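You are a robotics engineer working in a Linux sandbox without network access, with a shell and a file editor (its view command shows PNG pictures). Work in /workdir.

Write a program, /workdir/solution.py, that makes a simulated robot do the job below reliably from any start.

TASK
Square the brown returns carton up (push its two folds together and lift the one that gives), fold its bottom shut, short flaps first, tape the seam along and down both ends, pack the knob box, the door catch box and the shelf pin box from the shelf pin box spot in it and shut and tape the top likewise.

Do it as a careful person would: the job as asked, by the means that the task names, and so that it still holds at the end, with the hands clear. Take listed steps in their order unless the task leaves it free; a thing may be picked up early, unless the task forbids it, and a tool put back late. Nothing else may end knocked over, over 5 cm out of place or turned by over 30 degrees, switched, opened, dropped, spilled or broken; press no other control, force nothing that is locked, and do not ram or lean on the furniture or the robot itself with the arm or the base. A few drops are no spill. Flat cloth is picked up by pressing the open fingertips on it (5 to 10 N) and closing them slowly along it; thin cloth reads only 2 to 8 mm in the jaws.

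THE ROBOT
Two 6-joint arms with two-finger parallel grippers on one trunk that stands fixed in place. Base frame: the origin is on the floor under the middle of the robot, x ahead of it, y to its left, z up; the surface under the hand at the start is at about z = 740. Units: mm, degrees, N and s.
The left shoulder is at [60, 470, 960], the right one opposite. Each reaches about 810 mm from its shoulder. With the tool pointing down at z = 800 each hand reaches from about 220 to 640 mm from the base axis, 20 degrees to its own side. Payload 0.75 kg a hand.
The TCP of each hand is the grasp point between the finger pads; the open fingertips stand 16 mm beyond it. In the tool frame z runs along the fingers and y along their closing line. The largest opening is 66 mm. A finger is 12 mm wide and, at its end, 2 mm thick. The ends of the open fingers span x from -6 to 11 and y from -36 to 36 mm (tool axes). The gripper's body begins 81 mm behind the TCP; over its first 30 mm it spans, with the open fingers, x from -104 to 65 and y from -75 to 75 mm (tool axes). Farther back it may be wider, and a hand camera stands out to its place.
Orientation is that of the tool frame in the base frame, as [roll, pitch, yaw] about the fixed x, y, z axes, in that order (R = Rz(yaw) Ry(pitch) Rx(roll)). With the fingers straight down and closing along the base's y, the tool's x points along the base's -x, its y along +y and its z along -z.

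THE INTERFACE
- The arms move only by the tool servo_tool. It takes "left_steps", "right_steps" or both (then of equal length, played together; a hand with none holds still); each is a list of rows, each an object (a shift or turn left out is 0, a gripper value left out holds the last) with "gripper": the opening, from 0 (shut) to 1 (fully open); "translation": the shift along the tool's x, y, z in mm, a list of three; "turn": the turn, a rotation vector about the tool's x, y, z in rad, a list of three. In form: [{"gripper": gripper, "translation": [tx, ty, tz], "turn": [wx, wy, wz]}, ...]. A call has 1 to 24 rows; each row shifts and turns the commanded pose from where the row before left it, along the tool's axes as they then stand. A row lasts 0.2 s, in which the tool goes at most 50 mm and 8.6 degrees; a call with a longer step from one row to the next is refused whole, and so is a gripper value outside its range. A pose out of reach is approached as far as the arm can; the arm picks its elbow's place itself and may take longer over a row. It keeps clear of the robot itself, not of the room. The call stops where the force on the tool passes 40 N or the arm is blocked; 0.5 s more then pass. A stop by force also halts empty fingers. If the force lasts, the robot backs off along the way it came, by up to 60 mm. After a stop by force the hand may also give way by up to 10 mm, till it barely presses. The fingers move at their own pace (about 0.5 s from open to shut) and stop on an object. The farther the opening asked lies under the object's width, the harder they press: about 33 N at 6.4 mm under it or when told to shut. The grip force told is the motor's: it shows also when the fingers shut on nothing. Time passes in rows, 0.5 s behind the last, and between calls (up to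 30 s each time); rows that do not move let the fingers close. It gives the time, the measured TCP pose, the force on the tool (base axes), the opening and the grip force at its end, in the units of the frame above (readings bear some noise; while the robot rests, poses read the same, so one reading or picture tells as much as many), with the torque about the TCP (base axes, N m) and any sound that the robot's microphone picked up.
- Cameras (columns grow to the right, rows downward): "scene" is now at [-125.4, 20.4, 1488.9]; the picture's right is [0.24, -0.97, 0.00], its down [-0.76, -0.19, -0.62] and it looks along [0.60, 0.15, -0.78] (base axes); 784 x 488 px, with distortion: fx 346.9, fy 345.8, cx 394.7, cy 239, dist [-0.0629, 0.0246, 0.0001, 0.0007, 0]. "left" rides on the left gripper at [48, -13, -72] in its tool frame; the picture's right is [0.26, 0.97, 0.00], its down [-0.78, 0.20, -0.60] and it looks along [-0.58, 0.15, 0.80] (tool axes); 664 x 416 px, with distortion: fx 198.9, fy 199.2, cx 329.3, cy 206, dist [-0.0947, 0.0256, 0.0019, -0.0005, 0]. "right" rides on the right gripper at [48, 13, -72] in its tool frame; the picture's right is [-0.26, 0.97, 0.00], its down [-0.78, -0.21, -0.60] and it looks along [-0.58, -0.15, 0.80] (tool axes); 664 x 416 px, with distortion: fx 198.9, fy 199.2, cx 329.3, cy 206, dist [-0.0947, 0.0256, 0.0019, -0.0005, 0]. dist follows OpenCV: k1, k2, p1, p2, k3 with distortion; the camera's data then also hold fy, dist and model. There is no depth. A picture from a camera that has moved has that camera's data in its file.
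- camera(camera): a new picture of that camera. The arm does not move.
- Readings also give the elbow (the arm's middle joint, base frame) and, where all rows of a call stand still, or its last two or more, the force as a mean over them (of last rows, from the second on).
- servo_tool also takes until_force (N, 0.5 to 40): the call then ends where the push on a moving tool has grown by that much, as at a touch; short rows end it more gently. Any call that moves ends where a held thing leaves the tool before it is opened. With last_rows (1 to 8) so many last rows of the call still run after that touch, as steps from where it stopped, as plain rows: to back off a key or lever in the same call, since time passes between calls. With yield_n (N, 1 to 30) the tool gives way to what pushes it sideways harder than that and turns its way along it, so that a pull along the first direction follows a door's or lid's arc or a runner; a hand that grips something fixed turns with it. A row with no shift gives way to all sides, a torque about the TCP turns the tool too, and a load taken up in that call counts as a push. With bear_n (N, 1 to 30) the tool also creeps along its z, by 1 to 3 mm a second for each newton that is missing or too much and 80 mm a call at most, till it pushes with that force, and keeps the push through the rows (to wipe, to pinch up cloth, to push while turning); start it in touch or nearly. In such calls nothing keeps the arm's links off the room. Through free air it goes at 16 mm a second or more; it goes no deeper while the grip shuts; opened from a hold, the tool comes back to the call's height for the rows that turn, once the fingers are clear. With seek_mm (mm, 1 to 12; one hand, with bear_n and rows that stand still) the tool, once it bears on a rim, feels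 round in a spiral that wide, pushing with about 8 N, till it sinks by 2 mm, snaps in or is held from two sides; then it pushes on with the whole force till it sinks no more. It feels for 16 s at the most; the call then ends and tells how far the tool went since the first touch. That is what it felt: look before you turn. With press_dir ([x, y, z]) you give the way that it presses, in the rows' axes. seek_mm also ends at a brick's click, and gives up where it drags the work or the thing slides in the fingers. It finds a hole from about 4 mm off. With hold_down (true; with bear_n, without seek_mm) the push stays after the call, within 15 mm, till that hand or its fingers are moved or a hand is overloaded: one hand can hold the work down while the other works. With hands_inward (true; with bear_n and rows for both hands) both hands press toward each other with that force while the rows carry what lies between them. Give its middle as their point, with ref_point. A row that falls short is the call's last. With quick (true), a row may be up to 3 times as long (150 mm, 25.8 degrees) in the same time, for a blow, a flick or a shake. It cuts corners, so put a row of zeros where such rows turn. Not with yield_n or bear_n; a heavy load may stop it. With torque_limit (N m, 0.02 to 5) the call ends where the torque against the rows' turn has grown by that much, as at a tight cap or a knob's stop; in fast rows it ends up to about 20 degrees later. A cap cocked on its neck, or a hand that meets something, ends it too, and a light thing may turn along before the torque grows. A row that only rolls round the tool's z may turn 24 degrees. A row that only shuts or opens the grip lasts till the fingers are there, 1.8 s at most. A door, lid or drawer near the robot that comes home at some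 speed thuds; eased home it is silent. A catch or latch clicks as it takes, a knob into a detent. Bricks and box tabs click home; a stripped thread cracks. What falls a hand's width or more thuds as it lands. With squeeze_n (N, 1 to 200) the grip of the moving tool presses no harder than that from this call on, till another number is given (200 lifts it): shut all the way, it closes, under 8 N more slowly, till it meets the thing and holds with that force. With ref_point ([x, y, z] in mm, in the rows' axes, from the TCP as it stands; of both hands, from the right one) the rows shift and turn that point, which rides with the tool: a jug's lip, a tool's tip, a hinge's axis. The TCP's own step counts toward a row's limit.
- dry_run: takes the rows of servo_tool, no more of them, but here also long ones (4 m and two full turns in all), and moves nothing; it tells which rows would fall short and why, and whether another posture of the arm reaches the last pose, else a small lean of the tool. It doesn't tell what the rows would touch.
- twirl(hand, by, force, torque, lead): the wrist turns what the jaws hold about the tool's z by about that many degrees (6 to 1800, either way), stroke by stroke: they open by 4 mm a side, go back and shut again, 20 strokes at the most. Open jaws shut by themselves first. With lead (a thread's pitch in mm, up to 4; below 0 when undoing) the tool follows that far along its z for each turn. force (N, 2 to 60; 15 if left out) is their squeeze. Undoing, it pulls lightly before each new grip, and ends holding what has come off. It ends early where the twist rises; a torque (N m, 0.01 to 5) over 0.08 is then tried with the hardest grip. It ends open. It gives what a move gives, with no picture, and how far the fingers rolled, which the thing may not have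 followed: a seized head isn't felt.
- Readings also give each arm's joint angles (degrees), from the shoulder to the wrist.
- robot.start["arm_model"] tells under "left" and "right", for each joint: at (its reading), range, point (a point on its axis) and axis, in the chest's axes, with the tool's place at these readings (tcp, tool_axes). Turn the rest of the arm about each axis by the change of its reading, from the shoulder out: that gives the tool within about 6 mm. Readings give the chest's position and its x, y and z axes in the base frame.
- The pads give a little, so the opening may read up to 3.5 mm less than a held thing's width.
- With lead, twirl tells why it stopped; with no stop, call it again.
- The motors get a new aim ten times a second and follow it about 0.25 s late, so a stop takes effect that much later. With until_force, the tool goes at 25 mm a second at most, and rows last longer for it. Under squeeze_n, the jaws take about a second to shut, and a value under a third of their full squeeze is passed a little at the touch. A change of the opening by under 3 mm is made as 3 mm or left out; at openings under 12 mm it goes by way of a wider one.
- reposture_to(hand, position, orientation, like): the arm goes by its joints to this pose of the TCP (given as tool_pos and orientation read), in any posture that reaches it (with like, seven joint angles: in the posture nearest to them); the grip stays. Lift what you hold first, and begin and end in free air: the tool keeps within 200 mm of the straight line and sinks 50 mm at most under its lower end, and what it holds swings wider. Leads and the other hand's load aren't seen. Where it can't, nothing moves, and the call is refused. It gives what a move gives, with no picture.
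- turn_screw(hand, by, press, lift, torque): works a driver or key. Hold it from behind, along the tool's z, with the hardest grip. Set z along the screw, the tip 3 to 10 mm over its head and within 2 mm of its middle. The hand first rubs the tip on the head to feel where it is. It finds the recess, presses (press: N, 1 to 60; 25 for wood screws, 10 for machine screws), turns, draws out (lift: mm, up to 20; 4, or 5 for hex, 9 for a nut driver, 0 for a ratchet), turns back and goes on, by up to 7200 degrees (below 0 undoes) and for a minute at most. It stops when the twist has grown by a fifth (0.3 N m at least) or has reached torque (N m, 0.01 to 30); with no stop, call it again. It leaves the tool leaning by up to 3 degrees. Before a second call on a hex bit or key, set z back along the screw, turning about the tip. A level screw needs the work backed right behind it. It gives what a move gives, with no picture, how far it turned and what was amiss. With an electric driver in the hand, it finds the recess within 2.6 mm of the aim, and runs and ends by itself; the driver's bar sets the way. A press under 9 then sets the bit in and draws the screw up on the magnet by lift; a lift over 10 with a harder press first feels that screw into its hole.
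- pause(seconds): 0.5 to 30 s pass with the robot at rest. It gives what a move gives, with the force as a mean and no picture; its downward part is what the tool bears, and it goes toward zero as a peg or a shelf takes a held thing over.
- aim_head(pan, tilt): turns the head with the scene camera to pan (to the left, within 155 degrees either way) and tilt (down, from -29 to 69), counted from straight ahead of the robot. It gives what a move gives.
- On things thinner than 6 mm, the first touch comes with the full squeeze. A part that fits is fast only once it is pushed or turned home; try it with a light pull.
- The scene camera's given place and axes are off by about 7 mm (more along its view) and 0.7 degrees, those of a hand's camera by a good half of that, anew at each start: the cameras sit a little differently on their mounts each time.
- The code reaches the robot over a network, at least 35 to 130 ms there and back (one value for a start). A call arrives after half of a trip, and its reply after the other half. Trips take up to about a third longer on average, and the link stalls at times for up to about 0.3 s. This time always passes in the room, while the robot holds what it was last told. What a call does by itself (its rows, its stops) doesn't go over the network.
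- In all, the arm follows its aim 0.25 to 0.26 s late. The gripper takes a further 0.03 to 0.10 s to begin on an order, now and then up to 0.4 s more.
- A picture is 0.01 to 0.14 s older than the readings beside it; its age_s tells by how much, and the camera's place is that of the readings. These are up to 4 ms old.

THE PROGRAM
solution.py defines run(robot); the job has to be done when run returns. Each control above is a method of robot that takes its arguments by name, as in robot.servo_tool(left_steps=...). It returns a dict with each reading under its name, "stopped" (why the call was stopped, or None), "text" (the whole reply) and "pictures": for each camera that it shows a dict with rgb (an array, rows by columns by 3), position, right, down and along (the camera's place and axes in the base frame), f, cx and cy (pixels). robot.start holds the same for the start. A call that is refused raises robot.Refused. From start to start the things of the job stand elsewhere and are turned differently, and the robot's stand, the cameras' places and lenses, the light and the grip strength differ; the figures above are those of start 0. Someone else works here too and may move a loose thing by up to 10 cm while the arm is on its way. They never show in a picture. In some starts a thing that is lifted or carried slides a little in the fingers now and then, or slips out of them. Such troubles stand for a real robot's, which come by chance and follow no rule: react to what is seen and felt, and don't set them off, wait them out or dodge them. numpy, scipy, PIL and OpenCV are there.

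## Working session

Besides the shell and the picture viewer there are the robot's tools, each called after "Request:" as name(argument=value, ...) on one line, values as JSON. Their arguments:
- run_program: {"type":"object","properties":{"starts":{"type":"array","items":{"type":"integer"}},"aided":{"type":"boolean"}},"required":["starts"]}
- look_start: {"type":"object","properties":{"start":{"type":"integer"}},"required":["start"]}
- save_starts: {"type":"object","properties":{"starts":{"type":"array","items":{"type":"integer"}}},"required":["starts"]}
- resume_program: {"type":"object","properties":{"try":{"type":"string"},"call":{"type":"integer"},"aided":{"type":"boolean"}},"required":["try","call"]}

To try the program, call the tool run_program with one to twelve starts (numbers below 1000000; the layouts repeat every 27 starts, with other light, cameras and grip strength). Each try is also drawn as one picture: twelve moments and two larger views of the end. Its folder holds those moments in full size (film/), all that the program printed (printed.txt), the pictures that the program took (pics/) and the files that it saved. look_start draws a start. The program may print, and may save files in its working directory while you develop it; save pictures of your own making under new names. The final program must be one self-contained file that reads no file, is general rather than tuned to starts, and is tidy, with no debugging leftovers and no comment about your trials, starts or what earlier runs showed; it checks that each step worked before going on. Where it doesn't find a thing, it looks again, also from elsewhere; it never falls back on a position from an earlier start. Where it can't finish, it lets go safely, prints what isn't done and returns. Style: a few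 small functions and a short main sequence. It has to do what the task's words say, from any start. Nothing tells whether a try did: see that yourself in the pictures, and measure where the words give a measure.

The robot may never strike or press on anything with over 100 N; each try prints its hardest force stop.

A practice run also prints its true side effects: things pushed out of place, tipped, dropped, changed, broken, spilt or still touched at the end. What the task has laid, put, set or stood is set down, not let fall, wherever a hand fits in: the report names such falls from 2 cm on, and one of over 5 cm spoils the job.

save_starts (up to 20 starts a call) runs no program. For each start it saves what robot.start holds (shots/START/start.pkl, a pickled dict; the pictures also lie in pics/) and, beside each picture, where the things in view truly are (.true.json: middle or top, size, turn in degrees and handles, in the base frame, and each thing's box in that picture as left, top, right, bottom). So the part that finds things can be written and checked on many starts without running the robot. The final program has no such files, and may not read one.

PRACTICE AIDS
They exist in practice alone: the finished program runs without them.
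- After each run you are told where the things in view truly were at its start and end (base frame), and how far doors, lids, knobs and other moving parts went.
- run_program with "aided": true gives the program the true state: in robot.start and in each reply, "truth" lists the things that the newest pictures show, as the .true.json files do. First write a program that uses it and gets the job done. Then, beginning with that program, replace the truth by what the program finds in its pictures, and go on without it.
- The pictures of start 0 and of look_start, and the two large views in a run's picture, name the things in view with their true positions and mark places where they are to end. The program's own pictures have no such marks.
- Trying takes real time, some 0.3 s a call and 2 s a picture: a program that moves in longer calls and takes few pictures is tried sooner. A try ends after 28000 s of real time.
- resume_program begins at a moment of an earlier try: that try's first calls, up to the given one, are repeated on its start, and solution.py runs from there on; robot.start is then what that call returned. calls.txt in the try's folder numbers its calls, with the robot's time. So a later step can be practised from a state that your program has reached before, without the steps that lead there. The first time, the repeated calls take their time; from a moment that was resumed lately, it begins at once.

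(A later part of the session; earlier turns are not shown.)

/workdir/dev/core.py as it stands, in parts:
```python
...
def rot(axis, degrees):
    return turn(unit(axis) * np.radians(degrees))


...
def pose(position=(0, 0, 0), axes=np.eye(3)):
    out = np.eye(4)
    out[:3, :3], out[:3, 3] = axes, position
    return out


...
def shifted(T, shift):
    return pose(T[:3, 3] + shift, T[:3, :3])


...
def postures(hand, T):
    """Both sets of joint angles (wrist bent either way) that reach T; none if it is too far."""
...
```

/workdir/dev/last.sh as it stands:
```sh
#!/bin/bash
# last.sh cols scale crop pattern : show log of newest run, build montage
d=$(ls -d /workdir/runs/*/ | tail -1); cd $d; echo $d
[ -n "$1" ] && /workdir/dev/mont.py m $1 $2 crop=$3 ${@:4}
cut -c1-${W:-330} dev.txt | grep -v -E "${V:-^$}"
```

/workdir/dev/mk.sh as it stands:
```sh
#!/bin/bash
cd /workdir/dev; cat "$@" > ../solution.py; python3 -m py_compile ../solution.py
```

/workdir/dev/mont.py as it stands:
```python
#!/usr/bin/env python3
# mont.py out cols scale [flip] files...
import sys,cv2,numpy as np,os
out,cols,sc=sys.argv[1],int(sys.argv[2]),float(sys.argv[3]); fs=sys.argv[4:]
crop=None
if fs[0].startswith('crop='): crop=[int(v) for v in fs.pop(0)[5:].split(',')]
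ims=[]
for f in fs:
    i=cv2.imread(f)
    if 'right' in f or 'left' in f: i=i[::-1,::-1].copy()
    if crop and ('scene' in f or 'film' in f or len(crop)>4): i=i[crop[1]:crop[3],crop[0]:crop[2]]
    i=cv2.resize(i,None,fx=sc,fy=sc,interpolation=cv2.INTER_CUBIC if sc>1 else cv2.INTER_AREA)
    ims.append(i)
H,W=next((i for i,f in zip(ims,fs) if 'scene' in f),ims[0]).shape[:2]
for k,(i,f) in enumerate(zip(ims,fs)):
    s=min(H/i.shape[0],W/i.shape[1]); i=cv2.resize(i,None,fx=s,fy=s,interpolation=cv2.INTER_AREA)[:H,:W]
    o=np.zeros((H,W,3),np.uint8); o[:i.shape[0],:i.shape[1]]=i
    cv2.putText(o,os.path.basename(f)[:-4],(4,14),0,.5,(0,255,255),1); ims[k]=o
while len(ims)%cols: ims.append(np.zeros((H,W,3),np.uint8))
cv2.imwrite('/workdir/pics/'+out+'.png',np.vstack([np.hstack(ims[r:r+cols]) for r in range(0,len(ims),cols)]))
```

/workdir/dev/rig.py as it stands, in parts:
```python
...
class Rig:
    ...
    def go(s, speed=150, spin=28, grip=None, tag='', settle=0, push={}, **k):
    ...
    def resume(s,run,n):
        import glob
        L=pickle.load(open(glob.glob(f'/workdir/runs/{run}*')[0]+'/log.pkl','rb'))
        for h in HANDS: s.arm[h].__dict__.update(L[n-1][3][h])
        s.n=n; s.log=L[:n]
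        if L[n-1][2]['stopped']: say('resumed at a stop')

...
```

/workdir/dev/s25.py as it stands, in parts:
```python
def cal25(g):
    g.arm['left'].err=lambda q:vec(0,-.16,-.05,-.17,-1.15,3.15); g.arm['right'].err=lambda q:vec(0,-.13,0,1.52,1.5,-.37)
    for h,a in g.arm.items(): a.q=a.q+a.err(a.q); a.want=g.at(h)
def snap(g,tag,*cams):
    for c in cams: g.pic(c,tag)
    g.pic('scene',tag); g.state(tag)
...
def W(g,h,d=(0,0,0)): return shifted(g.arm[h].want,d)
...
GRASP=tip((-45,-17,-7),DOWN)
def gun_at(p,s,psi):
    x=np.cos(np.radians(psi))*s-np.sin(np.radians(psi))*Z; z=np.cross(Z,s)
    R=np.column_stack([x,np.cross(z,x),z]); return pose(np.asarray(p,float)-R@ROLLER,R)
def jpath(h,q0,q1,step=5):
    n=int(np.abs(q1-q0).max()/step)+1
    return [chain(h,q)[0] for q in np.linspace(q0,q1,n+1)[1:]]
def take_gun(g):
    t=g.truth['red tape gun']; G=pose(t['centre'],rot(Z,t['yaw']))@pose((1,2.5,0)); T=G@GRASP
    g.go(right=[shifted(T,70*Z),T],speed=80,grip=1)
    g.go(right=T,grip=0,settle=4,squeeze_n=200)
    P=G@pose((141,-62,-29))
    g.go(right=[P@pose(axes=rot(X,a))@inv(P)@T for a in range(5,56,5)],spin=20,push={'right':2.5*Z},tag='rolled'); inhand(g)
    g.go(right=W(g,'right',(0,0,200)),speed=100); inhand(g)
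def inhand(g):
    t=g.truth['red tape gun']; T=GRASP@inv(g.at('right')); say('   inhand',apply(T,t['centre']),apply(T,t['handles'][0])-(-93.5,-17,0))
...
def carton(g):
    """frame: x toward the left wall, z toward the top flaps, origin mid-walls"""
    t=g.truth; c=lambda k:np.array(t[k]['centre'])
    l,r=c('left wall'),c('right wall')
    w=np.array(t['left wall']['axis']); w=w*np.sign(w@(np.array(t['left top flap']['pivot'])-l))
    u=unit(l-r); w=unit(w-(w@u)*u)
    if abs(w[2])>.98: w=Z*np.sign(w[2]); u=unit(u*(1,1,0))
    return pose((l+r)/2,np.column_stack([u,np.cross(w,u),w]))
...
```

```bash
cd /workdir/dev; ls; cat core.py rig.py s25.py e14.py
```

```text
an1.py
an2.py
an3.py
an4.py
an5.py
an6.py
an7.py
cam.py
core.py
dry.py
e1.py
e10.py
e11.py
e12.py
e13.py
e14.py
e2.py
e3.py
e4.py
e5.py
e6.py
e7.py
e8.py
e9.py
kin.py
last.sh
lib0.py
mk.sh
mont.py
off.py
rig.py
s25.py
import cv2
import numpy as np
from scipy.optimize import least_squares
from scipy.spatial.transform import Rotation

X, Y, Z = np.eye(3)
HANDS = ("left", "right")


def vec(*values):
    return np.array(values, float)


def unit(v):
    return np.asarray(v, float) / np.linalg.norm(v)


def turn(rotvec):
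    return cv2.Rodrigues(np.asarray(rotvec, float))[0]


def rot(axis, degrees):
    return turn(unit(axis) * np.radians(degrees))


def rotvec(matrix):
    return Rotation.from_matrix(matrix).as_rotvec()


def pose(position=(0, 0, 0), axes=np.eye(3)):
    out = np.eye(4)
    out[:3, :3], out[:3, 3] = axes, position
    return out


def inv(T):
    return np.linalg.inv(T)


def apply(T, points):
    return np.asarray(points, float) @ T[:3, :3].T + T[:3, 3]


def axes(z, y):
    """Tool axes with the fingers along z and closing, as nearly as can be, along y."""
    z = unit(z)
    y = unit(y - np.dot(y, z) * z)
    return np.column_stack([np.cross(y, z), y, z])


def shifted(T, shift):
    return pose(T[:3, 3] + shift, T[:3, :3])


def between(A, B, share):
    spin = rotvec(A[:3, :3].T @ B[:3, :3])
    return pose(A[:3, 3] + share * (B[:3, 3] - A[:3, 3]), A[:3, :3] @ turn(share * spin))


def gap(A, B):
    """Distance (mm) and angle (degrees) between two poses."""
    return np.linalg.norm(A[:3, 3] - B[:3, 3]), np.degrees(np.linalg.norm(rotvec(A[:3, :3].T @ B[:3, :3])))


DOWN = axes(-Z, Y)

LINKS = (vec(0, 0, 0), vec(59.5, 0, 300), vec(0, 0, 200), vec(0, 0, 100), vec(0, 0, 104.7), vec(0, 0, 95))
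LOW, HIGH = vec(-175, -104, 2, -175, -105, -175), vec(175, 70, 178, 175, 126, 175)
PLAY = vec(0.2, 1.05, 0.55, 0.2, 0.32, 0.26)


def side(hand):
    return 1 if hand == "left" else -1


def chain(hand, q):
    """The tool's pose, and a point on each joint's axis with that axis, at joint angles q."""
    roll = -side(hand) * Z
    p, R, points, dirs = vec(60, 470 * side(hand), 960), np.eye(3), [], []
    for angle, axis, link in zip(q, (roll, Y, Y, roll, Y, roll), LINKS):
        points.append(p)
        dirs.append(R @ axis)
        R = R @ rot(axis, angle)
        p = p + R @ link
    return pose(p, R), np.array(points), np.array(dirs)


def postures(hand, T):
    """Both sets of joint angles (wrist bent either way) that reach T; none if it is too far."""
    w = T[:3, 3] - 199.7 * T[:3, 2] - vec(60, 470 * side(hand), 960)
    upper, crook = np.hypot(59.5, 300), np.arctan2(59.5, 300)
    c = (w @ w - upper ** 2 - 300 ** 2) / (600 * upper)
    if abs(c) > 1:
        return []
    bend, swing = np.arccos(c), np.arctan2(w[1], w[0])
    lift = np.arctan2(np.hypot(w[0], w[1]), w[2]) - np.arctan2(300 * np.sin(bend), upper + 300 * c) - crook
    M = (turn(swing * Z) @ turn((lift + bend + crook) * Y)).T @ T[:3, :3]
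    k = -side(hand)
    return [np.degrees([k * swing, lift, bend + crook, k * np.arctan2(s * M[1, 2], s * M[0, 2]),
                        s * np.arccos(np.clip(M[2, 2], -1, 1)), k * np.arctan2(s * M[2, 1], -s * M[2, 0])])
            for s in (1, -1)]


def room(q):
    """Degrees left to the nearest joint limit."""
    return min((q - LOW).min(), (HIGH - q).min())


def levers(hand, q):
    """The lever (m) that the hand's weight has about each joint."""
    _, points, dirs = chain(hand, q)
    return np.einsum("ij,ij->i", dirs, np.cross(points[5] - points, -Z)) / 1000


def read_pose(reply, hand):
    return pose(reply[hand + "_tool_pos"],
                Rotation.from_euler("xyz", reply[hand + "_orientation"], degrees=True).as_matrix())


def read_joints(reply, hand):
    return np.delete(np.array(reply[hand + "_joint angles"], float), 2)

import pickle, time
np.set_printoptions(precision=1, suppress=True, linewidth=220)
def say(*a):
    with open('dev.txt','a') as f: print(*a,file=f)

GIVE=vec(.38,.28,.18,.63,.3,2.5)
class Unreach(Exception): pass

class Arm:
    def __init__(s,hand,reply):
        s.hand=hand; s.q=read_joints(reply,hand); s.aim=read_pose(reply,hand); s.want=s.aim.copy()
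        s.lag=np.zeros(6); s.bias=np.zeros(6); s.push=np.zeros(3); s.err=lambda q:np.zeros(6)
    def solve(s,T,q):
        c=postures(s.hand,T)
        if not c: raise Unreach(f'{s.hand} far {T[:3,3]}')
        c=min(c,key=lambda a:np.abs(a-q).sum())
        if room(c)<1 or np.abs(c-q).max()>100: raise Unreach(f'{s.hand} {T[:3,3]} {q} {c}')
        return c
    def row(s,T,push=None):
        if push is not None: s.push=push
        q=s.solve(T,s.q); _,P,A=chain(s.hand,q)
        give=GIVE*np.einsum('ij,ij->i',A,np.cross((apply(T,(0,0,12))-P)/1000,s.push))
        s.lag=np.clip(s.lag+(q-s.q)/.25,-1,1)
        aim=chain(s.hand,q-s.err(q)+PLAY*s.lag-vec(0,2.4,1.8,5,2.5,0)*levers(s.hand,q)-s.bias+give)[0]
        step=inv(s.aim)@aim; s.q,s.aim,s.want=q,aim,T
        return {'translation':step[:3,3].tolist(),'turn':rotvec(step[:3,:3]).tolist()}

class Rig:
    def __init__(s, robot):
        s.gun=0; s.robot=robot; s.r=robot.start; s.log=[]; s.n=0
        s.arm={h:Arm(h,s.r) for h in HANDS}
        s.truth={}; s.note(s.r); s.pics=[]
    def note(s,r):
        s.fresh={t['name'].replace('brown returns ','').replace('carton ',''):t for t in r.get('truth') or []}
        s.truth.update(s.fresh)
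    def call(s,name,**k):
        r=getattr(s.robot,name)(**k); s.n+=1
        if 'left_tool_pos' in r: s.r=r
        s.note(r)
        s.log.append((name,k,{a:b for a,b in r.items() if a!='pictures'},{h:{k:v for k,v in a.__dict__.items() if k!='err'} for h,a in s.arm.items()}))
        return r
    def save(s): pickle.dump(s.log,open('log.pkl','wb')); pickle.dump(s.pics,open('pics.pkl','wb'))
    def pic(s,c,tag=''):
        p=s.call('camera',camera=c)['pictures'][c]
        name=f'p{s.n:03d}_{tag}_{c}.png'; cv2.imwrite(name,p['rgb'][:,:,::-1])
        p['joints']={h:read_joints(s.r,h) for h in HANDS}; p['camera']=c; p['head']=s.r['head pan, tilt']
        s.pics.append(dict({k:v for k,v in p.items() if k!='rgb'},file=name,truth=s.fresh,reply={k:v for k,v in s.r.items() if k!='pictures'}))
        return p
    def at(s,h):
        q=read_joints(s.r,h); return chain(h,q+s.arm[h].err(q))[0]
    def jump(s,h,T,flip=0,tag='jump'):
        a=s.arm[h]; q=postures(h,T)[flip]; a.lag=np.sign(q-a.q); a.q=q; a.row(T,np.zeros(3))
        r=s.call('reposture_to',hand=h,position=a.aim[:3,3].tolist(),orientation=Rotation.from_matrix(a.aim[:3,:3]).as_euler('xyz',degrees=True).tolist(),like=np.insert(q,2,0).tolist())
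        s.report([h],tag)
    def go(s, speed=150, spin=28, grip=None, tag='', settle=0, push={}, **k):
        paths={h:k.pop(h) for h in HANDS if h in k}
        paths={h:(p if isinstance(p,list) else [p]) for h,p in paths.items()}
        seq={h:[s.arm[h].want] for h in paths}
        for i in range(max(map(len,paths.values()))):
            tg={h:(p[i] if i<len(p) and p[i] is not None else seq[h][-1]) for h,p in paths.items()}
            n=max(1,*[int(np.ceil(max(np.divide(gap(seq[h][-1],tg[h]),(speed*.2,spin*.2)))-1e-6)) for h in paths])
            for h in paths: seq[h]+=[between(seq[h][-1],tg[h],j/n) for j in range(1,n+1)]
        F={h:list(np.linspace(s.arm[h].push,push.get(h,s.arm[h].push),len(q))) for h,q in seq.items()}
        seq={h:list(zip(q[1:]+q[-1:]*settle,F[h][1:]+F[h][-1:]*settle)) for h,q in seq.items()}
        N=len(next(iter(seq.values())))
        for a in range(0,N,24):
            args={}
            for h in paths:
                rows=[s.arm[h].row(*T) for T in seq[h][a:a+24]]
                g=grip.get(h) if isinstance(grip,dict) else grip
                if g is not None: rows[0]['gripper']=g
                args[h+'_steps']=rows
            big=any(np.linalg.norm(w['translation'])>49 or np.linalg.norm(w['turn'])>.148 for rows in args.values() for w in rows)
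            r=s.call('servo_tool',**args,**k,**({'quick':True} if big else {}))
            if r['stopped']: break
            if a+24<N: s.report([],tag)
        s.report(paths,tag)
        if r['stopped']:
            for h in paths:
                a=s.arm[h]; q=read_joints(r,h); a.aim=chain(h,q-vec(0,2.4,1.8,5,2.5,0)*levers(h,q))[0]; a.lag*=0; a.push=np.zeros(3); a.want=s.at(h); a.q=a.solve(a.want,read_joints(r,h))
        return r
    def report(s,hs,tag=''):
        r=s.r
        for h in hs:
            T=s.at(h); W=s.arm[h].want
            say(f"#{s.n} t{r['t']} {tag} {h[0]} p{T[:3,3].round().astype(int)} e{T[:3,3]-W[:3,3]} a{np.degrees(rotvec(T[:3,:3]@W[:3,:3].T))} F{np.round(r.get(h+'_mean force',r[h+'_wrist_force'])).astype(int)} g{r[h+'_grip_width']} q{read_joints(r,h).round().astype(int)}")
        known=('stops so far','stopped','text','t','truth','pictures')
        ex={a:b for a,b in r.items() if not a.startswith(('left_','right_','chest','head pan','left joints allow','right joints allow')) and a not in known}
        if r['stopped'] or ex: say('    !!',s.n,(r['stopped'] or '')[:110],{a:b for a,b in ex.items() if not a.startswith('stopped')})
    def state(s,tag=''):
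        f=s.fresh; out=[]
        for k in ('inside','left wall','right wall','back wall')+(('red tape gun',) if s.gun else ()):
            if k in f: t=f[k]; out.append(f"{k[:5]}{np.array(t.get('centre',t.get('top'))).astype(int).tolist()} {t.get('now',(t.get('yaw'),t.get('tilt')))} {t.get('handles','')}")
        out+=[''.join(w[0] for w in k.split()[:2])+f"={t['now']:.0f}" for k,t in sorted(f.items(),key=lambda a:a[0].split()[::-1]) if 'flap' in k]
        out+=[str(t) for k,t in f.items() if 'tape' in k and 'gun' not in k]
        say('   T',tag,' '.join(out))
    def resume(s,run,n):
        import glob
        L=pickle.load(open(glob.glob(f'/workdir/runs/{run}*')[0]+'/log.pkl','rb'))
        for h in HANDS: s.arm[h].__dict__.update(L[n-1][3][h])
        s.n=n; s.log=L[:n]
        if L[n-1][2]['stopped']: say('resumed at a stop')

def run(robot):
    g=Rig(robot)
    try: main(g)
    except Exception:
        import traceback; say(traceback.format_exc()); print('EXC')
    g.save()

def cal25(g):
    g.arm['left'].err=lambda q:vec(0,-.16,-.05,-.17,-1.15,3.15); g.arm['right'].err=lambda q:vec(0,-.13,0,1.52,1.5,-.37)
    for h,a in g.arm.items(): a.q=a.q+a.err(a.q); a.want=g.at(h)
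def snap(g,tag,*cams):
    for c in cams: g.pic(c,tag)
    g.pic('scene',tag); g.state(tag)
def tip(p,R,y=0): return pose(np.asarray(p,float)-R@vec(2,y,16),R)
def W(g,h,d=(0,0,0)): return shifted(g.arm[h].want,d)
def folds(g):
    b,l=g.truth['back wall'],g.truth['left wall']
    return 2*np.array(l['centre'])-l['pivot'],np.array(b['pivot'])
def theta(g): return 180-g.truth['back wall']['now']
def campose(g,h,eye,target,up):
    p=g.robot.start['pictures'][h] if 0 else None
    s=side(h); C=pose((48,-13*s,-72),Rotation.from_matrix(np.column_stack([(.26*s,.97,0),(-.78,.205*s,-.6),(-.58,.15*s,.8)])).as_matrix())
    return pose(eye,axes(np.subtract(target,eye),up))@inv(C)
ROLLER=vec(141,-50,0)
GRASP=tip((-45,-17,-7),DOWN)
def gun_at(p,s,psi):
    x=np.cos(np.radians(psi))*s-np.sin(np.radians(psi))*Z; z=np.cross(Z,s)
    R=np.column_stack([x,np.cross(z,x),z]); return pose(np.asarray(p,float)-R@ROLLER,R)
def jpath(h,q0,q1,step=5):
    n=int(np.abs(q1-q0).max()/step)+1
    return [chain(h,q)[0] for q in np.linspace(q0,q1,n+1)[1:]]
def take_gun(g):
    t=g.truth['red tape gun']; G=pose(t['centre'],rot(Z,t['yaw']))@pose((1,2.5,0)); T=G@GRASP
    g.go(right=[shifted(T,70*Z),T],speed=80,grip=1)
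    g.go(right=T,grip=0,settle=4,squeeze_n=200)
    P=G@pose((141,-62,-29))
    g.go(right=[P@pose(axes=rot(X,a))@inv(P)@T for a in range(5,56,5)],spin=20,push={'right':2.5*Z},tag='rolled'); inhand(g)
    g.go(right=W(g,'right',(0,0,200)),speed=100); inhand(g)
def inhand(g):
    t=g.truth['red tape gun']; T=GRASP@inv(g.at('right')); say('   inhand',apply(T,t['centre']),apply(T,t['handles'][0])-(-93.5,-17,0))
def wallpose(h,p,n,y,tilt):
    """fingertips at p, pointing along n tilted down about the fingertip line y"""
    R=axes(n,y); return tip(p,R@rot(Y,tilt))
def carton(g):
    """frame: x toward the left wall, z toward the top flaps, origin mid-walls"""
    t=g.truth; c=lambda k:np.array(t[k]['centre'])
    l,r=c('left wall'),c('right wall')
    w=np.array(t['left wall']['axis']); w=w*np.sign(w@(np.array(t['left top flap']['pivot'])-l))
    u=unit(l-r); w=unit(w-(w@u)*u)
    if abs(w[2])>.98: w=Z*np.sign(w[2]); u=unit(u*(1,1,0))
    return pose((l+r)/2,np.column_stack([u,np.cross(w,u),w]))
def clamp(C,out=0,f=0,w=0):
    u,v,ww=C[:3,:3].T; d={}
    for h in HANDS:
        s=side(h); R=axes(-s*u,-s*v)
        d[h]=tip(apply(C,(s*(122+out),0,w)),R@rot(Y,20*max(ww[2],0)*np.sign(-R[:,0]@ww)))
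    return dict(d,push={h:-side(h)*f*u for h in HANDS})
def paths(L): return {h:[d[h] for d in L] for h in HANDS if h in L[0]}
def flaptip(h,H,out,a,r,lean,off=3):
    """H hinge, out: outward horizontal, a: fold angle"""
    c,s=np.cos(np.radians(a)),np.sin(np.radians(a)); y=np.cross(Z,out)
    return tip(H+r*(c*Z-s*out)+off*(c*out+s*Z),axes(-Z,y)@rot(Y,lean))
def seen(g,C): return C if type(g.robot).__name__=='Fake' else carton(g)
def main(g):
    cal25(g); g.resume('027',107); snap(g,'s')
    C=carton(g); f=g.truth['front bottom flap']; ax=np.array(f['axis']); ax*=np.sign(ax[1]); yaw=np.degrees(np.arctan2(ax[1],ax[0])); say(yaw)
    T=tip(np.array(f['pivot'])+58*Z,axes(-Z,np.cross(ax,Z))@rot(Y,12))
    g.go(left=W(g,'left',(-30,200,0)),right=shifted(T,45*Z),grip={'right':.6},spin=40)
    g.go(right=T,speed=60); g.go(right=T,grip=0,settle=4,squeeze_n=200); snap(g,'pinch')
    P=pose(C[:3,3]); goal=vec(400,-15,C[2,3])
    g.go(right=[pose(P[:3,3]+k*(goal-P[:3,3]),rot(Z,k*(172-yaw)))@inv(P)@T for k in np.linspace(0,1,20)[1:]],tag='yaw'); snap(g,'yawed')
    g.go(right=W(g,'right'),grip=.6,settle=3); g.go(right=W(g,'right',(0,0,40)))
    C=seen(g,pose(goal,rot(Z,172-yaw)@C[:3,:3])); v=C[:3,1]; H={h:C[:3,3]+51*Z+85*side(h)*v for h in HANDS}
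    F=lambda a,lean,off=3,r=55:{h:flaptip(h,H[h],side(h)*v,a,r,lean,off) for h in HANDS}
    g.go(right=W(g,'right',(-20,-60,0)))
    for h,T in F(0,45,50).items(): g.jump(h,shifted(T,20*Z))
    g.go(**F(0,45,30),grip=0); snap(g,'pre')
    g.go(**paths([F(a,45-a/9) for a in range(0,91,10)]),speed=60); snap(g,'f90')
    g.go(**F(90,35),push={h:-6*Z for h in HANDS},settle=2); g.call('pause',seconds=15); snap(g,'held')
    g.go(**paths([F(a,45-a/9) for a in range(80,29,-10)]),push={h:0*Z for h in HANDS},speed=60); snap(g,'rel')
    g.go(left=W(g,'left',(0,60,80)),right=W(g,'right',(0,-200,30)))
    C=seen(g,C); s=C[:3,0]; top=C[:3,3]+55*Z
    L=lambda z: tip(top+80*s+z*Z,axes(-Z,np.cross(Z,s))@rot(Y,20))
    g.jump('left',L(90)); g.go(left=L(70),grip=1,settle=2); g.go(left=L(0),speed=40); g.go(left=L(0),push={'left':-14*Z},settle=3); snap(g,'hold')
```

Request:
resume_program(try="027_start25", call=107, aided=true)

```text
start 25: the program ran to its end; ended at 221 s after 27 calls; force stops 0; side effects: returns back bottom is still touched; returns front bottom is still touched; picture: runs/028_start25/film.png
truly, at the start (base frame, mm): knob box middle [308.0, 162.0, 759.0], turned 34.0 degrees; brown returns carton inside top [365.0, -105.0, 828.0], turned -90.0 degrees; door catch box middle [406.0, 102.0, 755.0], turned 98.0 degrees; shelf pin box middle [520.0, 120.0, 757.0], turned -81.0 degrees; brown returns carton back wall middle [410.0, -275.0, 752.0], turned to 178.0 degrees (shut 90.0, open 0.0); brown returns carton back bottom flap middle [316.0, -275.0, 752.0], turned to 0.0 degrees (shut 90.0, open 0.0); brown returns carton back top flap middle [504.0, -275.0, 752.0], turned to 0.0 degrees (shut 90.0, open 0.0); brown returns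 carton left wall middle [410.0, -70.0, 749.0], turned to 2.0 degrees (shut 90.0, open 0.0); brown returns carton front bottom flap middle [316.0, -105.0, 742.0], turned to 0.0 degrees (shut 90.0, open 0.0); brown returns carton front top flap middle [504.0, -105.0, 742.0], turned to 0.0 degrees (shut 90.0, open 0.0); brown returns carton left bottom flap middle [320.0, -70.0, 749.0], turned to 0.0 degrees (shut 90.0, open 0.0); brown returns carton left top flap middle [500.0, -70.0, 749.0], turned to 0.0 degrees (shut 90.0, open 0.0); red tape gun middle [420.0, -550.0, 769.0], turned 10.0 degrees; carton leaflet middle [780.0, -190.0, 873.0], turned -90.0 degrees
truly, at the end (base frame, mm): brown returns carton middle [386.0, -107.0, 876.0], turned -9.0 degrees; knob box middle [282.0, 351.0, 759.0], turned -91.0 degrees; brown returns carton inside top [399.0, -21.0, 921.0], turned -9.0 degrees; door catch box middle [379.0, 355.0, 755.0], turned 90.0 degrees; shelf pin box middle [474.0, 357.0, 757.0], turned -90.0 degrees; brown returns carton left bottom flap middle [323.0, -11.0, 923.0], turned to 90.4 degrees (shut 90.0, open 0.0); brown returns carton left wall middle [281.0, -3.0, 876.0], turned to 88.4 degrees (shut 90.0, open 0.0); brown returns carton front bottom flap middle [392.0, -64.0, 927.0], turned to 90.2 degrees (shut 90.0, open 0.0); brown returns carton back bottom flap middle [410.0, 21.0, 927.0], turned to 90.3 degrees (shut 90.0, open 0.0); brown returns carton back wall middle [417.0, 64.0, 876.0], turned to 91.6 degrees (shut 90.0, open 0.0); brown returns carton left top flap middle [281.0, -3.0, 787.0], turned to 0.0 degrees (shut 90.0, open 0.0); brown returns carton right bottom flap middle [479.0, -33.0, 923.0], turned to 91.0 degrees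 (shut 90.0, open 0.0); brown returns carton front top flap middle [386.0, -107.0, 783.0], turned to 0.5 degrees (shut 90.0, open 0.0); brown returns carton back top flap middle [417.0, 63.0, 783.0], turned to 1.1 degrees (shut 90.0, open 0.0); brown returns carton right wall middle [522.0, -40.0, 876.0], turned to 88.4 degrees (shut 90.0, open 0.0); brown returns carton right top flap middle [522.0, -40.0, 787.0], turned to 0.0 degrees (shut 90.0, open 0.0)
truly, parts that move: brown returns carton back wall turns from 90 (shut) to 0 (open) degrees: 178 at the start, 86.3 to 178 on the way, 91.6 at the end; brown returns carton back bottom flap turns from 90 (shut) to 0 (open) degrees: 0 at the start, -2.6 to 90.3 on the way, 90.3 at the end; brown returns carton back top flap turns from 90 (shut) to 0 (open) degrees: 0 at the start, -1.5 to 1.3 on the way, 1.1 at the end; brown returns carton left wall turns from 90 (shut) to 0 (open) degrees: 2 at the start, 2 to 93.7 on the way, 88.4 at the end; brown returns carton front bottom flap turns from 90 (shut) to 0 (open) degrees: 0 at the start, -2.8 to 90.3 on the way, 90.2 at the end; brown returns carton front top flap turns from 90 (shut) to 0 (open) degrees: 0 at the start, 0 to 1.8 on the way, 0.5 at the end; brown returns carton left bottom flap turns from 90 (shut) to 0 (open) degrees: 0 at the start, 0 to 145.2 on the way, 90.4 at the end; brown returns carton left top flap turns from 90 (shut) to 0 (open) degrees: 0 at the start, 0 to 0 on the way, 0 at the end
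```

```bash
cd /workdir/dev; W=200 ./last.sh 3 1 190,80,590,370 'p*yawed*' 'p*f90*' 'p*rel*' 'p*hold*'
```

```text
/workdir/runs/028_start25/
   T s insid[386, -1, 921] (-87.0, None)  left [381, 117, 876] 87.7  right[392, -126, 876] 87.7  back [473, -4, 876] 92.3  bb=-2 fb=-2 lb=97 rb=98 bt=-0 ft=2 lt=0 rt=0
92.86240522611176
#109 t172.7  l p[ 355  281 1070] e[ 0.4 -1.4  1.1] a[-0.4 -0.4 -0.1] F[ 8 -5  4] g0.0 q[ 29  -5  94   7  87 118]
#109 t172.7  r p[ 301   -8 1045] e[ 1.1  2.5 -0.2] a[ 0.3  0.  -0.1] F[4 7 4] g40.0 q[ 60  27  56   5  86 148]
#110 t174.1  r p[300  -8 996] e[-0.5  2.  -4.4] a[-0.2  0.3  0.2] F[ 7 14  3] g40.0 q[ 60  26  66   5  77 146]
#111 t175.8  r p[299  -9 996] e[-1.   1.8 -4. ] a[-0.1  0.4  0.2] F[3 6 1] g2.3 q[ 60  26  66   5  77 146]
   T pinch insid[394, -1, 921] (-87.0, None)  left [389, 118, 877] 87.7  right[400, -126, 877] 87.7  back [481, -4, 877] 92.3  bb=-1 fb=0 lb=91 rb=93 bt=1 ft=1 lt=0 rt=0
#113 t180.3 yaw r p[ 390 -101 1001] e[ 0.5 -0.2  0.4] a[ 0.1  0.2 -0.1] F[-12 -10  -5] g2.3 q[ 44  35  51   8 100  54]
   T yawed insid[405, -18, 924] (-9.0, None)  left [288, -1, 880] 87.7  right[528, -39, 879] 87.7  back [425, 65, 877] 92.3  bb=-1 fb=-1 lb=91 rb=93 bt=1 ft=1 lt=0 rt=0
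#115 t181.9  r p[ 391 -101 1001] e[ 1.9 -0.7  0.8] a[-0.1 -0.2 -0. ] F[-9 -8 -3] g39.4 q[ 44  35  50   8 100  54]
#116 t183.0  r p[ 390 -101 1042] e[1.  0.2 1.4] a[ 0.2  0.1 -0.2] F[-12 -13  -7] g39.4 q[ 44  37  39   9 110  56]
#117 t184.1  r p[ 371 -160 1038] e[ 1.1  0.9 -1.8] a[-0.1  0.1  0.2] F[11  9  3] g39.4 q[ 41  22  65   8 100  50]
#118 t185.7 jump l p[ 432  124 1013] e[ 1.3 -0.1  1. ] a[-0.  -0.2 -0.3] F[-10   5  -2] g0.0 q[28 19 85 47 68 90]
#119 t187.4 jump r p[ 386 -167 1012] e[1.3 0.7 0.5] a[ 0.1 -0.1  0.1] F[8 4 0] g39.4 q[ 28   1 110  46  48 102]
#120 t188.4  l p[429 104 991] e[ 1.4 -0.5 -1.3] a[-0.2 -0.1 -0. ] F[ 2 -1  4] g0.0 q[30 21 86 48 64 89]
#120 t188.4  r p[ 389 -147  992] e[1.5 0.7 0.5] a[ 0.  -0.2  0.1] F[-8 -5  0] g0.0 q[ 31   5 109  48  44 100]
   T pre insid[404, -22, 921] (-9.0, None)  left [287, -3, 876] 87.7  right[528, -41, 876] 87.7  back [424, 63, 876] 92.3  bb=-1 fb=-1 lb=89 rb=92 bt=1 ft=1 lt=0 rt=0
#122 t191.4  l p[423  21 950] e[8.8 3.1 8.5] a[-0.9 -0.9  0.9] F[-8 13  4] g0.0 q[ 42  32  71  34  60 107]
#122 t191.4  r p[407 -64 950] e[ 6.2 -1.8  7.7] a[ 0.8 -1.1 -0.6] F[ -7 -10   4] g0.0 q[ 42  20  92  30  41 123]
   T f90 insid[404, -21, 921] (-9.0, None)  left [287, -3, 876] 87.7  right[528, -40, 876] 87.7  back [424, 64, 876] 92.3  bb=84 fb=83 lb=90 rb=91 bt=1 ft=0 lt=0 rt=0
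#124 t192.7  l p[423  19 944] e[8.7 1.  2.4] a[-0.4 -0.9  1. ] F[3 3 9] g0.0 q[ 42  33  71  34  60 107]
#124 t192.7  r p[407 -63 944] e[ 5.6 -0.8  1.7] a[ 0.2 -0.6 -0.7] F[-3 -7  7] g0.0 q[ 42  21  92  30  41 123]
   T held insid[404, -21, 921] (-9.0, None)  left [287, -3, 876] 87.7  right[528, -40, 876] 87.7  back [424, 64, 876] 92.3  bb=90 fb=90 lb=90 rb=91 bt=1 ft=1 lt=0 rt=0
#127 t210.1  l p[419  49 985] e[ 0.1 -0.8 -1.7] a[ 0.2  0.2 -0.3] F[10 -9  0] g0.0 q[ 37  27  77  42  63 100]
#127 t210.1  r p[396 -93 984] e[-0.4  0.4 -2.5] a[-0.1  0.3  0. ] F[ 8  7 -1] g0.0 q[ 38  12  99  39  43 114]
   T rel insid[399, -22, 921] (-9.0, None)  left [281, -3, 876] 88.4  right[522, -40, 876] 88.4  back [417, 64, 876] 91.6  bb=53 fb=53 lb=89 rb=91 bt=1 ft=0 lt=0 rt=0
#129 t212.2  l p[ 420  108 1066] e[ 1.4 -1.2 -0.6] a[-0.3 -0.  -0.1] F[ 1  0 -4] g0.0 q[ 31  17  76  40  74 102]
#129 t212.2  r p[ 397 -292 1017] e[ 0.3  1.8 -0. ] a[ 0.5 -0.3  0.2] F[9 3 0] g0.0 q[  8  -4 114  44  63  89]
#130 t215.8 jump l p[ 315   -9 1036] e[ 0.1 -0.4  0.2] a[ 0.1 -0.1  0.2] F[-3 10 -2] g0.0 q[  68   32   51  -17   88 -124]
#131 t217.0  l p[ 314  -10 1012] e[-0.7 -1.3 -3.2] a[ 0.3 -0.3 -0.1] F[  6 -14   4] g65.8 q[  68   31   56  -18   84 -123]
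#132 t219.3  l p[314 -11 955] e[-1.  -3.1  9.8] a[-1.4 -0.7 -0.6] F[ 0 -2 12] g65.0 q[  68   31   68  -18   71 -119]
#133 t220.7  l p[315 -11 946] e[-0.2 -2.3  0.6] a[-0.3 -0.6 -0.4] F[-1  1 18] g64.7 q[  68   32   68  -18   71 -119]
   T hold insid[399, -21, 921] (-9.0, None)  left [281, -3, 876] 88.4  right[522, -40, 876] 88.4  back [417, 64, 876] 91.6  bb=90 fb=90 lb=90 rb=91 bt=1 ft=0 lt=0 rt=0
```

```bash
ls /workdir/runs | tail -3; tail -5 /workdir/runs/028_start25/calls.txt
```

```text
026_start25
027_start25
028_start25
130 215.8 s reposture_to
131 217.0 s servo_tool
132 219.3 s servo_tool
133 220.7 s servo_tool
134 220.7 s camera
```

View /workdir/pics/m.png

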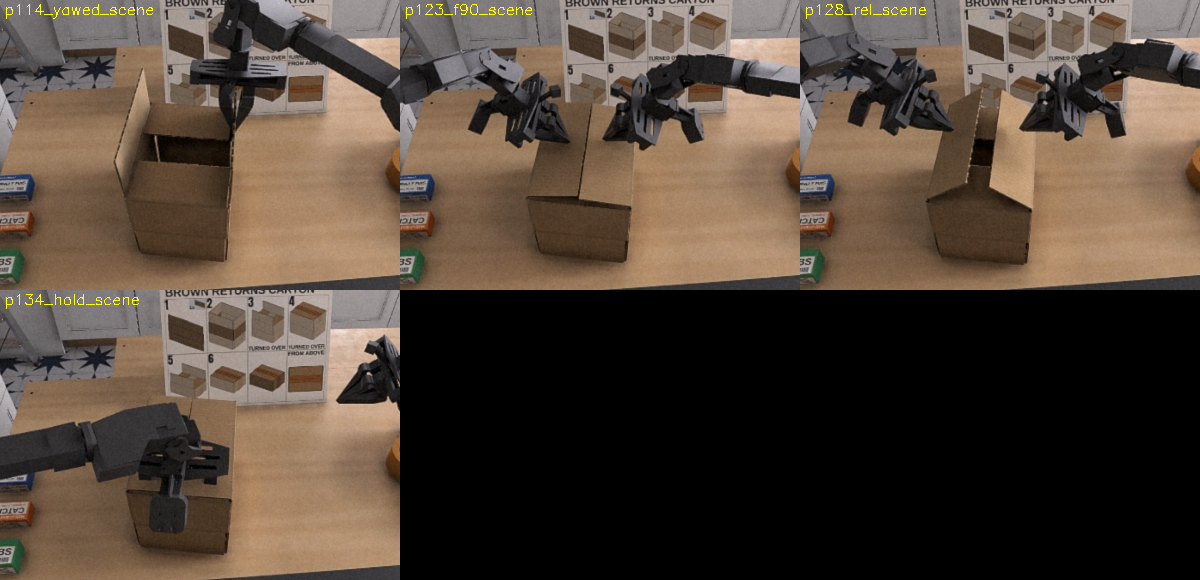

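```bash
cd /workdir/dev; cat e11.py; echo ----; cat e10.py | head -30; echo ----; cat dry.py; cat last.sh; ls ../pics | head -50
```

```text
def main(g):
    cal25(g); g.resume('020',47); g.gun=1; snap(g,'s')
    g.call('aim_head',pan=-20,tilt=48)
    take_gun(g)
    T=lambda x,y,z,psi=100: gun_at((x,y,z),-X,psi)@GRASP
    g.go(right=jpath('right',g.arm['right'].q,postures('right',T(520,-290,820))[0]),tag='swing'); inhand(g)
    L=tip((385,130,753),rot(Z,-90)@DOWN)
    g.jump('left',shifted(L,50*Z)); g.go(left=L,grip=1,speed=50); g.go(left=L,push={'left':-8*Z},settle=2)
    for y,z in ((-290,752),(-60,766)):
        g.go(right=[T(500,y,820),T(500,y,z+8)],speed=80,tag='near'); snap(g,'b')
        g.go(right=T(500,y,z),speed=10,push={'right':vec(0,0,-3)},tag='press'); snap(g,'c','left'); inhand(g)
        for x in (480,450,400,350):
            g.go(right=T(x,y,z),speed=30,tag='roll'); snap(g,f'd{x}','left'); inhand(g)
        g.go(right=T(330,y,z+40),speed=30,push={'right':2.5*Z},tag='lift'); snap(g,'e','left','right'); inhand(g)
----
def main(g):
    cal25(g); g.resume('020',47); g.gun=1; snap(g,'s')
    for x,z in ((-52,744),(-52,753),(-48,760),(-70,744),(-70,750),(-70,756),(-70,762),(-95,744),(-95,753),(-95,760),(-125,753)):
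        t=g.truth['red tape gun']; G=pose(t['centre'],rot(Z,t['yaw']))
        T=tip(apply(G,(x,-13.5,z+2-769)),G[:3,:3]@DOWN); out=[]
        tilt=lambda: out.append(g.truth['red tape gun']['tilt'])
        g.go(right=[shifted(T,70*Z),T],speed=80)
        g.go(right=T,grip=0,settle=4,squeeze_n=200); at=apply(inv(G),apply(g.at('right'),(2,0,16))); w=g.r['right_grip_width']
        g.go(right=W(g,'right',(0,0,30)),speed=30); tilt()
        g.go(right=W(g,'right',(0,0,30)),speed=60); tilt()
        if out[-1]<12: g.go(right=W(g,'right',(0,0,60)),speed=150); tilt()
        say('RES',x,z,at,w,out,g.r['right_grip_width'])
        g.go(right=T,speed=60); g.go(right=T,grip=1,settle=3); g.go(right=shifted(T,70*Z),settle=1)
----
#!/usr/bin/env python3
# dry.py run call : play solution.py against a robot that only follows its commands
import sys,pickle,glob,os,copy
os.makedirs('/tmp/dry',exist_ok=True); os.chdir('/tmp/dry')
for f in glob.glob('*'): os.remove(f)
S={}; exec(compile(open('/workdir/solution.py').read(),'/workdir/solution.py','exec'),S); globals().update({k:v for k,v in S.items() if not k.startswith('__')})
L=pickle.load(open(glob.glob(f'/workdir/runs/{sys.argv[1]}*')[0]+'/log.pkl','rb'))
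class Fake:
    class Refused(Exception): pass
    def __init__(s):
        n=int(sys.argv[2]); s.start=copy.deepcopy(next(l[2] for l in L[:n][::-1] if 'left_tool_pos' in l[2])); s.r=dict(s.start)
        tr={}
        for l in L[:n]: tr.update({t['name']:t for t in l[2].get('truth') or []})
        s.r['truth']=list(tr.values()); s.r['stopped']=None
        s.T={h:L[n-1][3][h]['aim'] for h in HANDS}; s.q={h:read_joints(s.r,h) for h in HANDS}
    def put(s,h,T,q):
        c=postures(h,T)
        if not c: print('aim out of reach',h,T[:3,3]); s.T[h]=T; return
        s.T[h]=T; s.q[h]=q=min(c,key=lambda a:np.abs(a-q).sum()); s.r[h+'_joint angles']=np.insert(q+vec(0,2.4,1.8,5,2.5,0)*levers(h,q),2,0)
    def servo_tool(s,**k):
        for h in HANDS:
            for w in k.get(h+'_steps',[]): s.put(h,s.T[h]@pose(w.get('translation',(0,0,0)),turn(w.get('turn',(0,0,0)))),s.q[h])
        return dict(s.r)
    def reposture_to(s,hand,position,orientation,like):
        s.put(hand,pose(position,Rotation.from_euler('xyz',orientation,degrees=True).as_matrix()),np.delete(like,2)); return dict(s.r)
    def camera(s,camera): return dict(s.r,pictures={camera:dict(rgb=np.zeros((4,4,3),np.uint8))})
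    def pause(s,**k): return dict(s.r)
    aim_head=pause
S['run'](Fake())
t=open('dev.txt').read().splitlines()
if len(sys.argv)>3:
    import re
    for l in t:
        if l.startswith('#'): print(re.sub(r' e\[.*\] g\S+| t\S+','',l,count=2))
if any('Traceback' in l for l in t): print('\n'.join([l for l in t if l.startswith('#')][-1:]+[l[:200] for l in t[t.index('Traceback (most recent call last):'):] if '^^' not in l][3:5]+t[-1:])); sys.exit(1)
print('dry ok')
#!/bin/bash
# last.sh cols scale crop pattern : show log of newest run, build montage
d=$(ls -d /workdir/runs/*/ | tail -1); cd $d; echo $d
[ -n "$1" ] && /workdir/dev/mont.py m $1 $2 crop=$3 ${@:4}
cut -c1-${W:-330} dev.txt | grep -v -E "${V:-^$}"
all0.png
all1.png
all2.png
m.png
m2.png
mask_left.png
mask_right.png
```

```bash
cd /workdir/dev; cat > e15.py <<'E'
def main(g):
    cal25(g); g.resume('028',134); g.gun=1; snap(g,'s')
    C=carton(g); s=C[:3,0]; top=C[:3,3]+53*Z
    t=g.truth['red tape gun']; G=pose(t['centre'],rot(Z,t['yaw']))
    g.go(right=jpath('right',g.arm['right'].q,postures('right',shifted(G@GRASP,150*Z))[0]),grip=1)
    take_gun(g)
    T=lambda a,z,psi: gun_at(top+a*s+z*Z,s,psi)@GRASP
    g.go(right=W(g,'right',(0,0,120)))
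    g.go(right=jpath('right',g.arm['right'].q,postures('right',shifted(T(-150,60,80),-60*Y))[0]),tag='swing'); inhand(g)
    g.go(right=[T(-150,60,80),T(-150,-50,80)],tag='near'); snap(g,'a','left','right'); inhand(g)
    g.go(right=T(-136.5,-50,80),speed=20,push={'right':2.5*Z+5*s},settle=2,tag='press'); snap(g,'b','right'); inhand(g)
    g.go(right=T(-136.5,0,80),speed=30,tag='up'); snap(g,'c','left','right'); inhand(g)
    g.go(right=[T(-124-12.5*np.cos(a),12.5*np.sin(a),80+a*15) for a in np.radians([22,45,68,90])],speed=20,push={'right':-4*Z},tag='edge'); snap(g,'d','left'); inhand(g)
    g.go(right=T(-70,12.5,100),speed=30,tag='top'); snap(g,'e','left','right'); inhand(g)
E
./mk.sh core.py rig.py s25.py e15.py; ./dry.py 028 134 v
```

```text
EXC
#136  r p[ 377 -575  919] q[-18   3 115  -2  62 -28]
#137  r p[ 375 -569  770] q[-17  22 124  -2  34 -27]
#138  r p[ 375 -569  770] q[-17  22 124  -2  34 -27]
#139 rolled r p[ 390 -622  796] q[-41  48  87  30  92 -63]
#140  r p[ 390 -622 1010] q[-41  26  80  34 115 -47]
#140 t220.7  r p[ 390 -622 1010] e[-0.1 -0.8 11.1] a[-0.7 -1.2 -0.2] F[ 6  2 -1] g0.0 q[-41  26  80  34 115 -47]
  File "/workdir/solution.py", line 296, in main
    g.go(right=W(g,'right',(0,0,120)))
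```

```bash
cd /workdir/dev; sed -i '/(0,0,120)/d' e15.py; ./mk.sh core.py rig.py s25.py e15.py; ./dry.py 028 134 v; tail -3 /tmp/dry/dev.txt
```

```text
#136  r p[ 377 -575  919] q[-18   3 115  -2  62 -28]
#137  r p[ 375 -569  770] q[-17  22 124  -2  34 -27]
#138  r p[ 375 -569  770] q[-17  22 124  -2  34 -27]
#139 rolled r p[ 390 -622  796] q[-41  48  87  30  92 -63]
#140  r p[ 390 -622 1010] q[-41  26  80  34 115 -47]
#142 swing r p[ 614 -121 1164] q[ 16  42  44  87  63 105]
#143 near r p[ 610  -61 1047] q[22 50 51 95 59 88]
#147 press r p[ 587  -52 1071] q[24 45 57 97 58 85]
#150 up r p[ 586  -52 1129] q[24 43 50 92 57 94]
#155 edge r p[ 509  -47 1125] q[28 26 79 99 53 59]
#158 r p[ 467  -41 1125] e[-2.6 -0.1 -3.2] a[-0.6  0.1 -0.1] F[ 6  2 -1] g0.0 q[ 32  20  89 103  50  57]
dry ok
#158 t220.7 top r p[ 467  -41 1125] e[-2.6 -0.1 -3.2] a[-0.6  0.1 -0.1] F[ 6  2 -1] g0.0 q[ 32  20  89 103  50  57]
   T e insid[399, -21, 921] (-9.0, None)  left [281, -3, 876] 88.4  right[522, -40, 876] 88.4  back [417, 64, 876] 91.6  red t[420, -550, 769] (10.0, 0) [[331.0, -583.0, 769.0]] bb=90 fb=90 lb=90 rb=91 bt=1 ft=0 lt=0 rt=0
   inhand [318.4 -48.9 515.3] [ 398.  -113.5  561.6]
```

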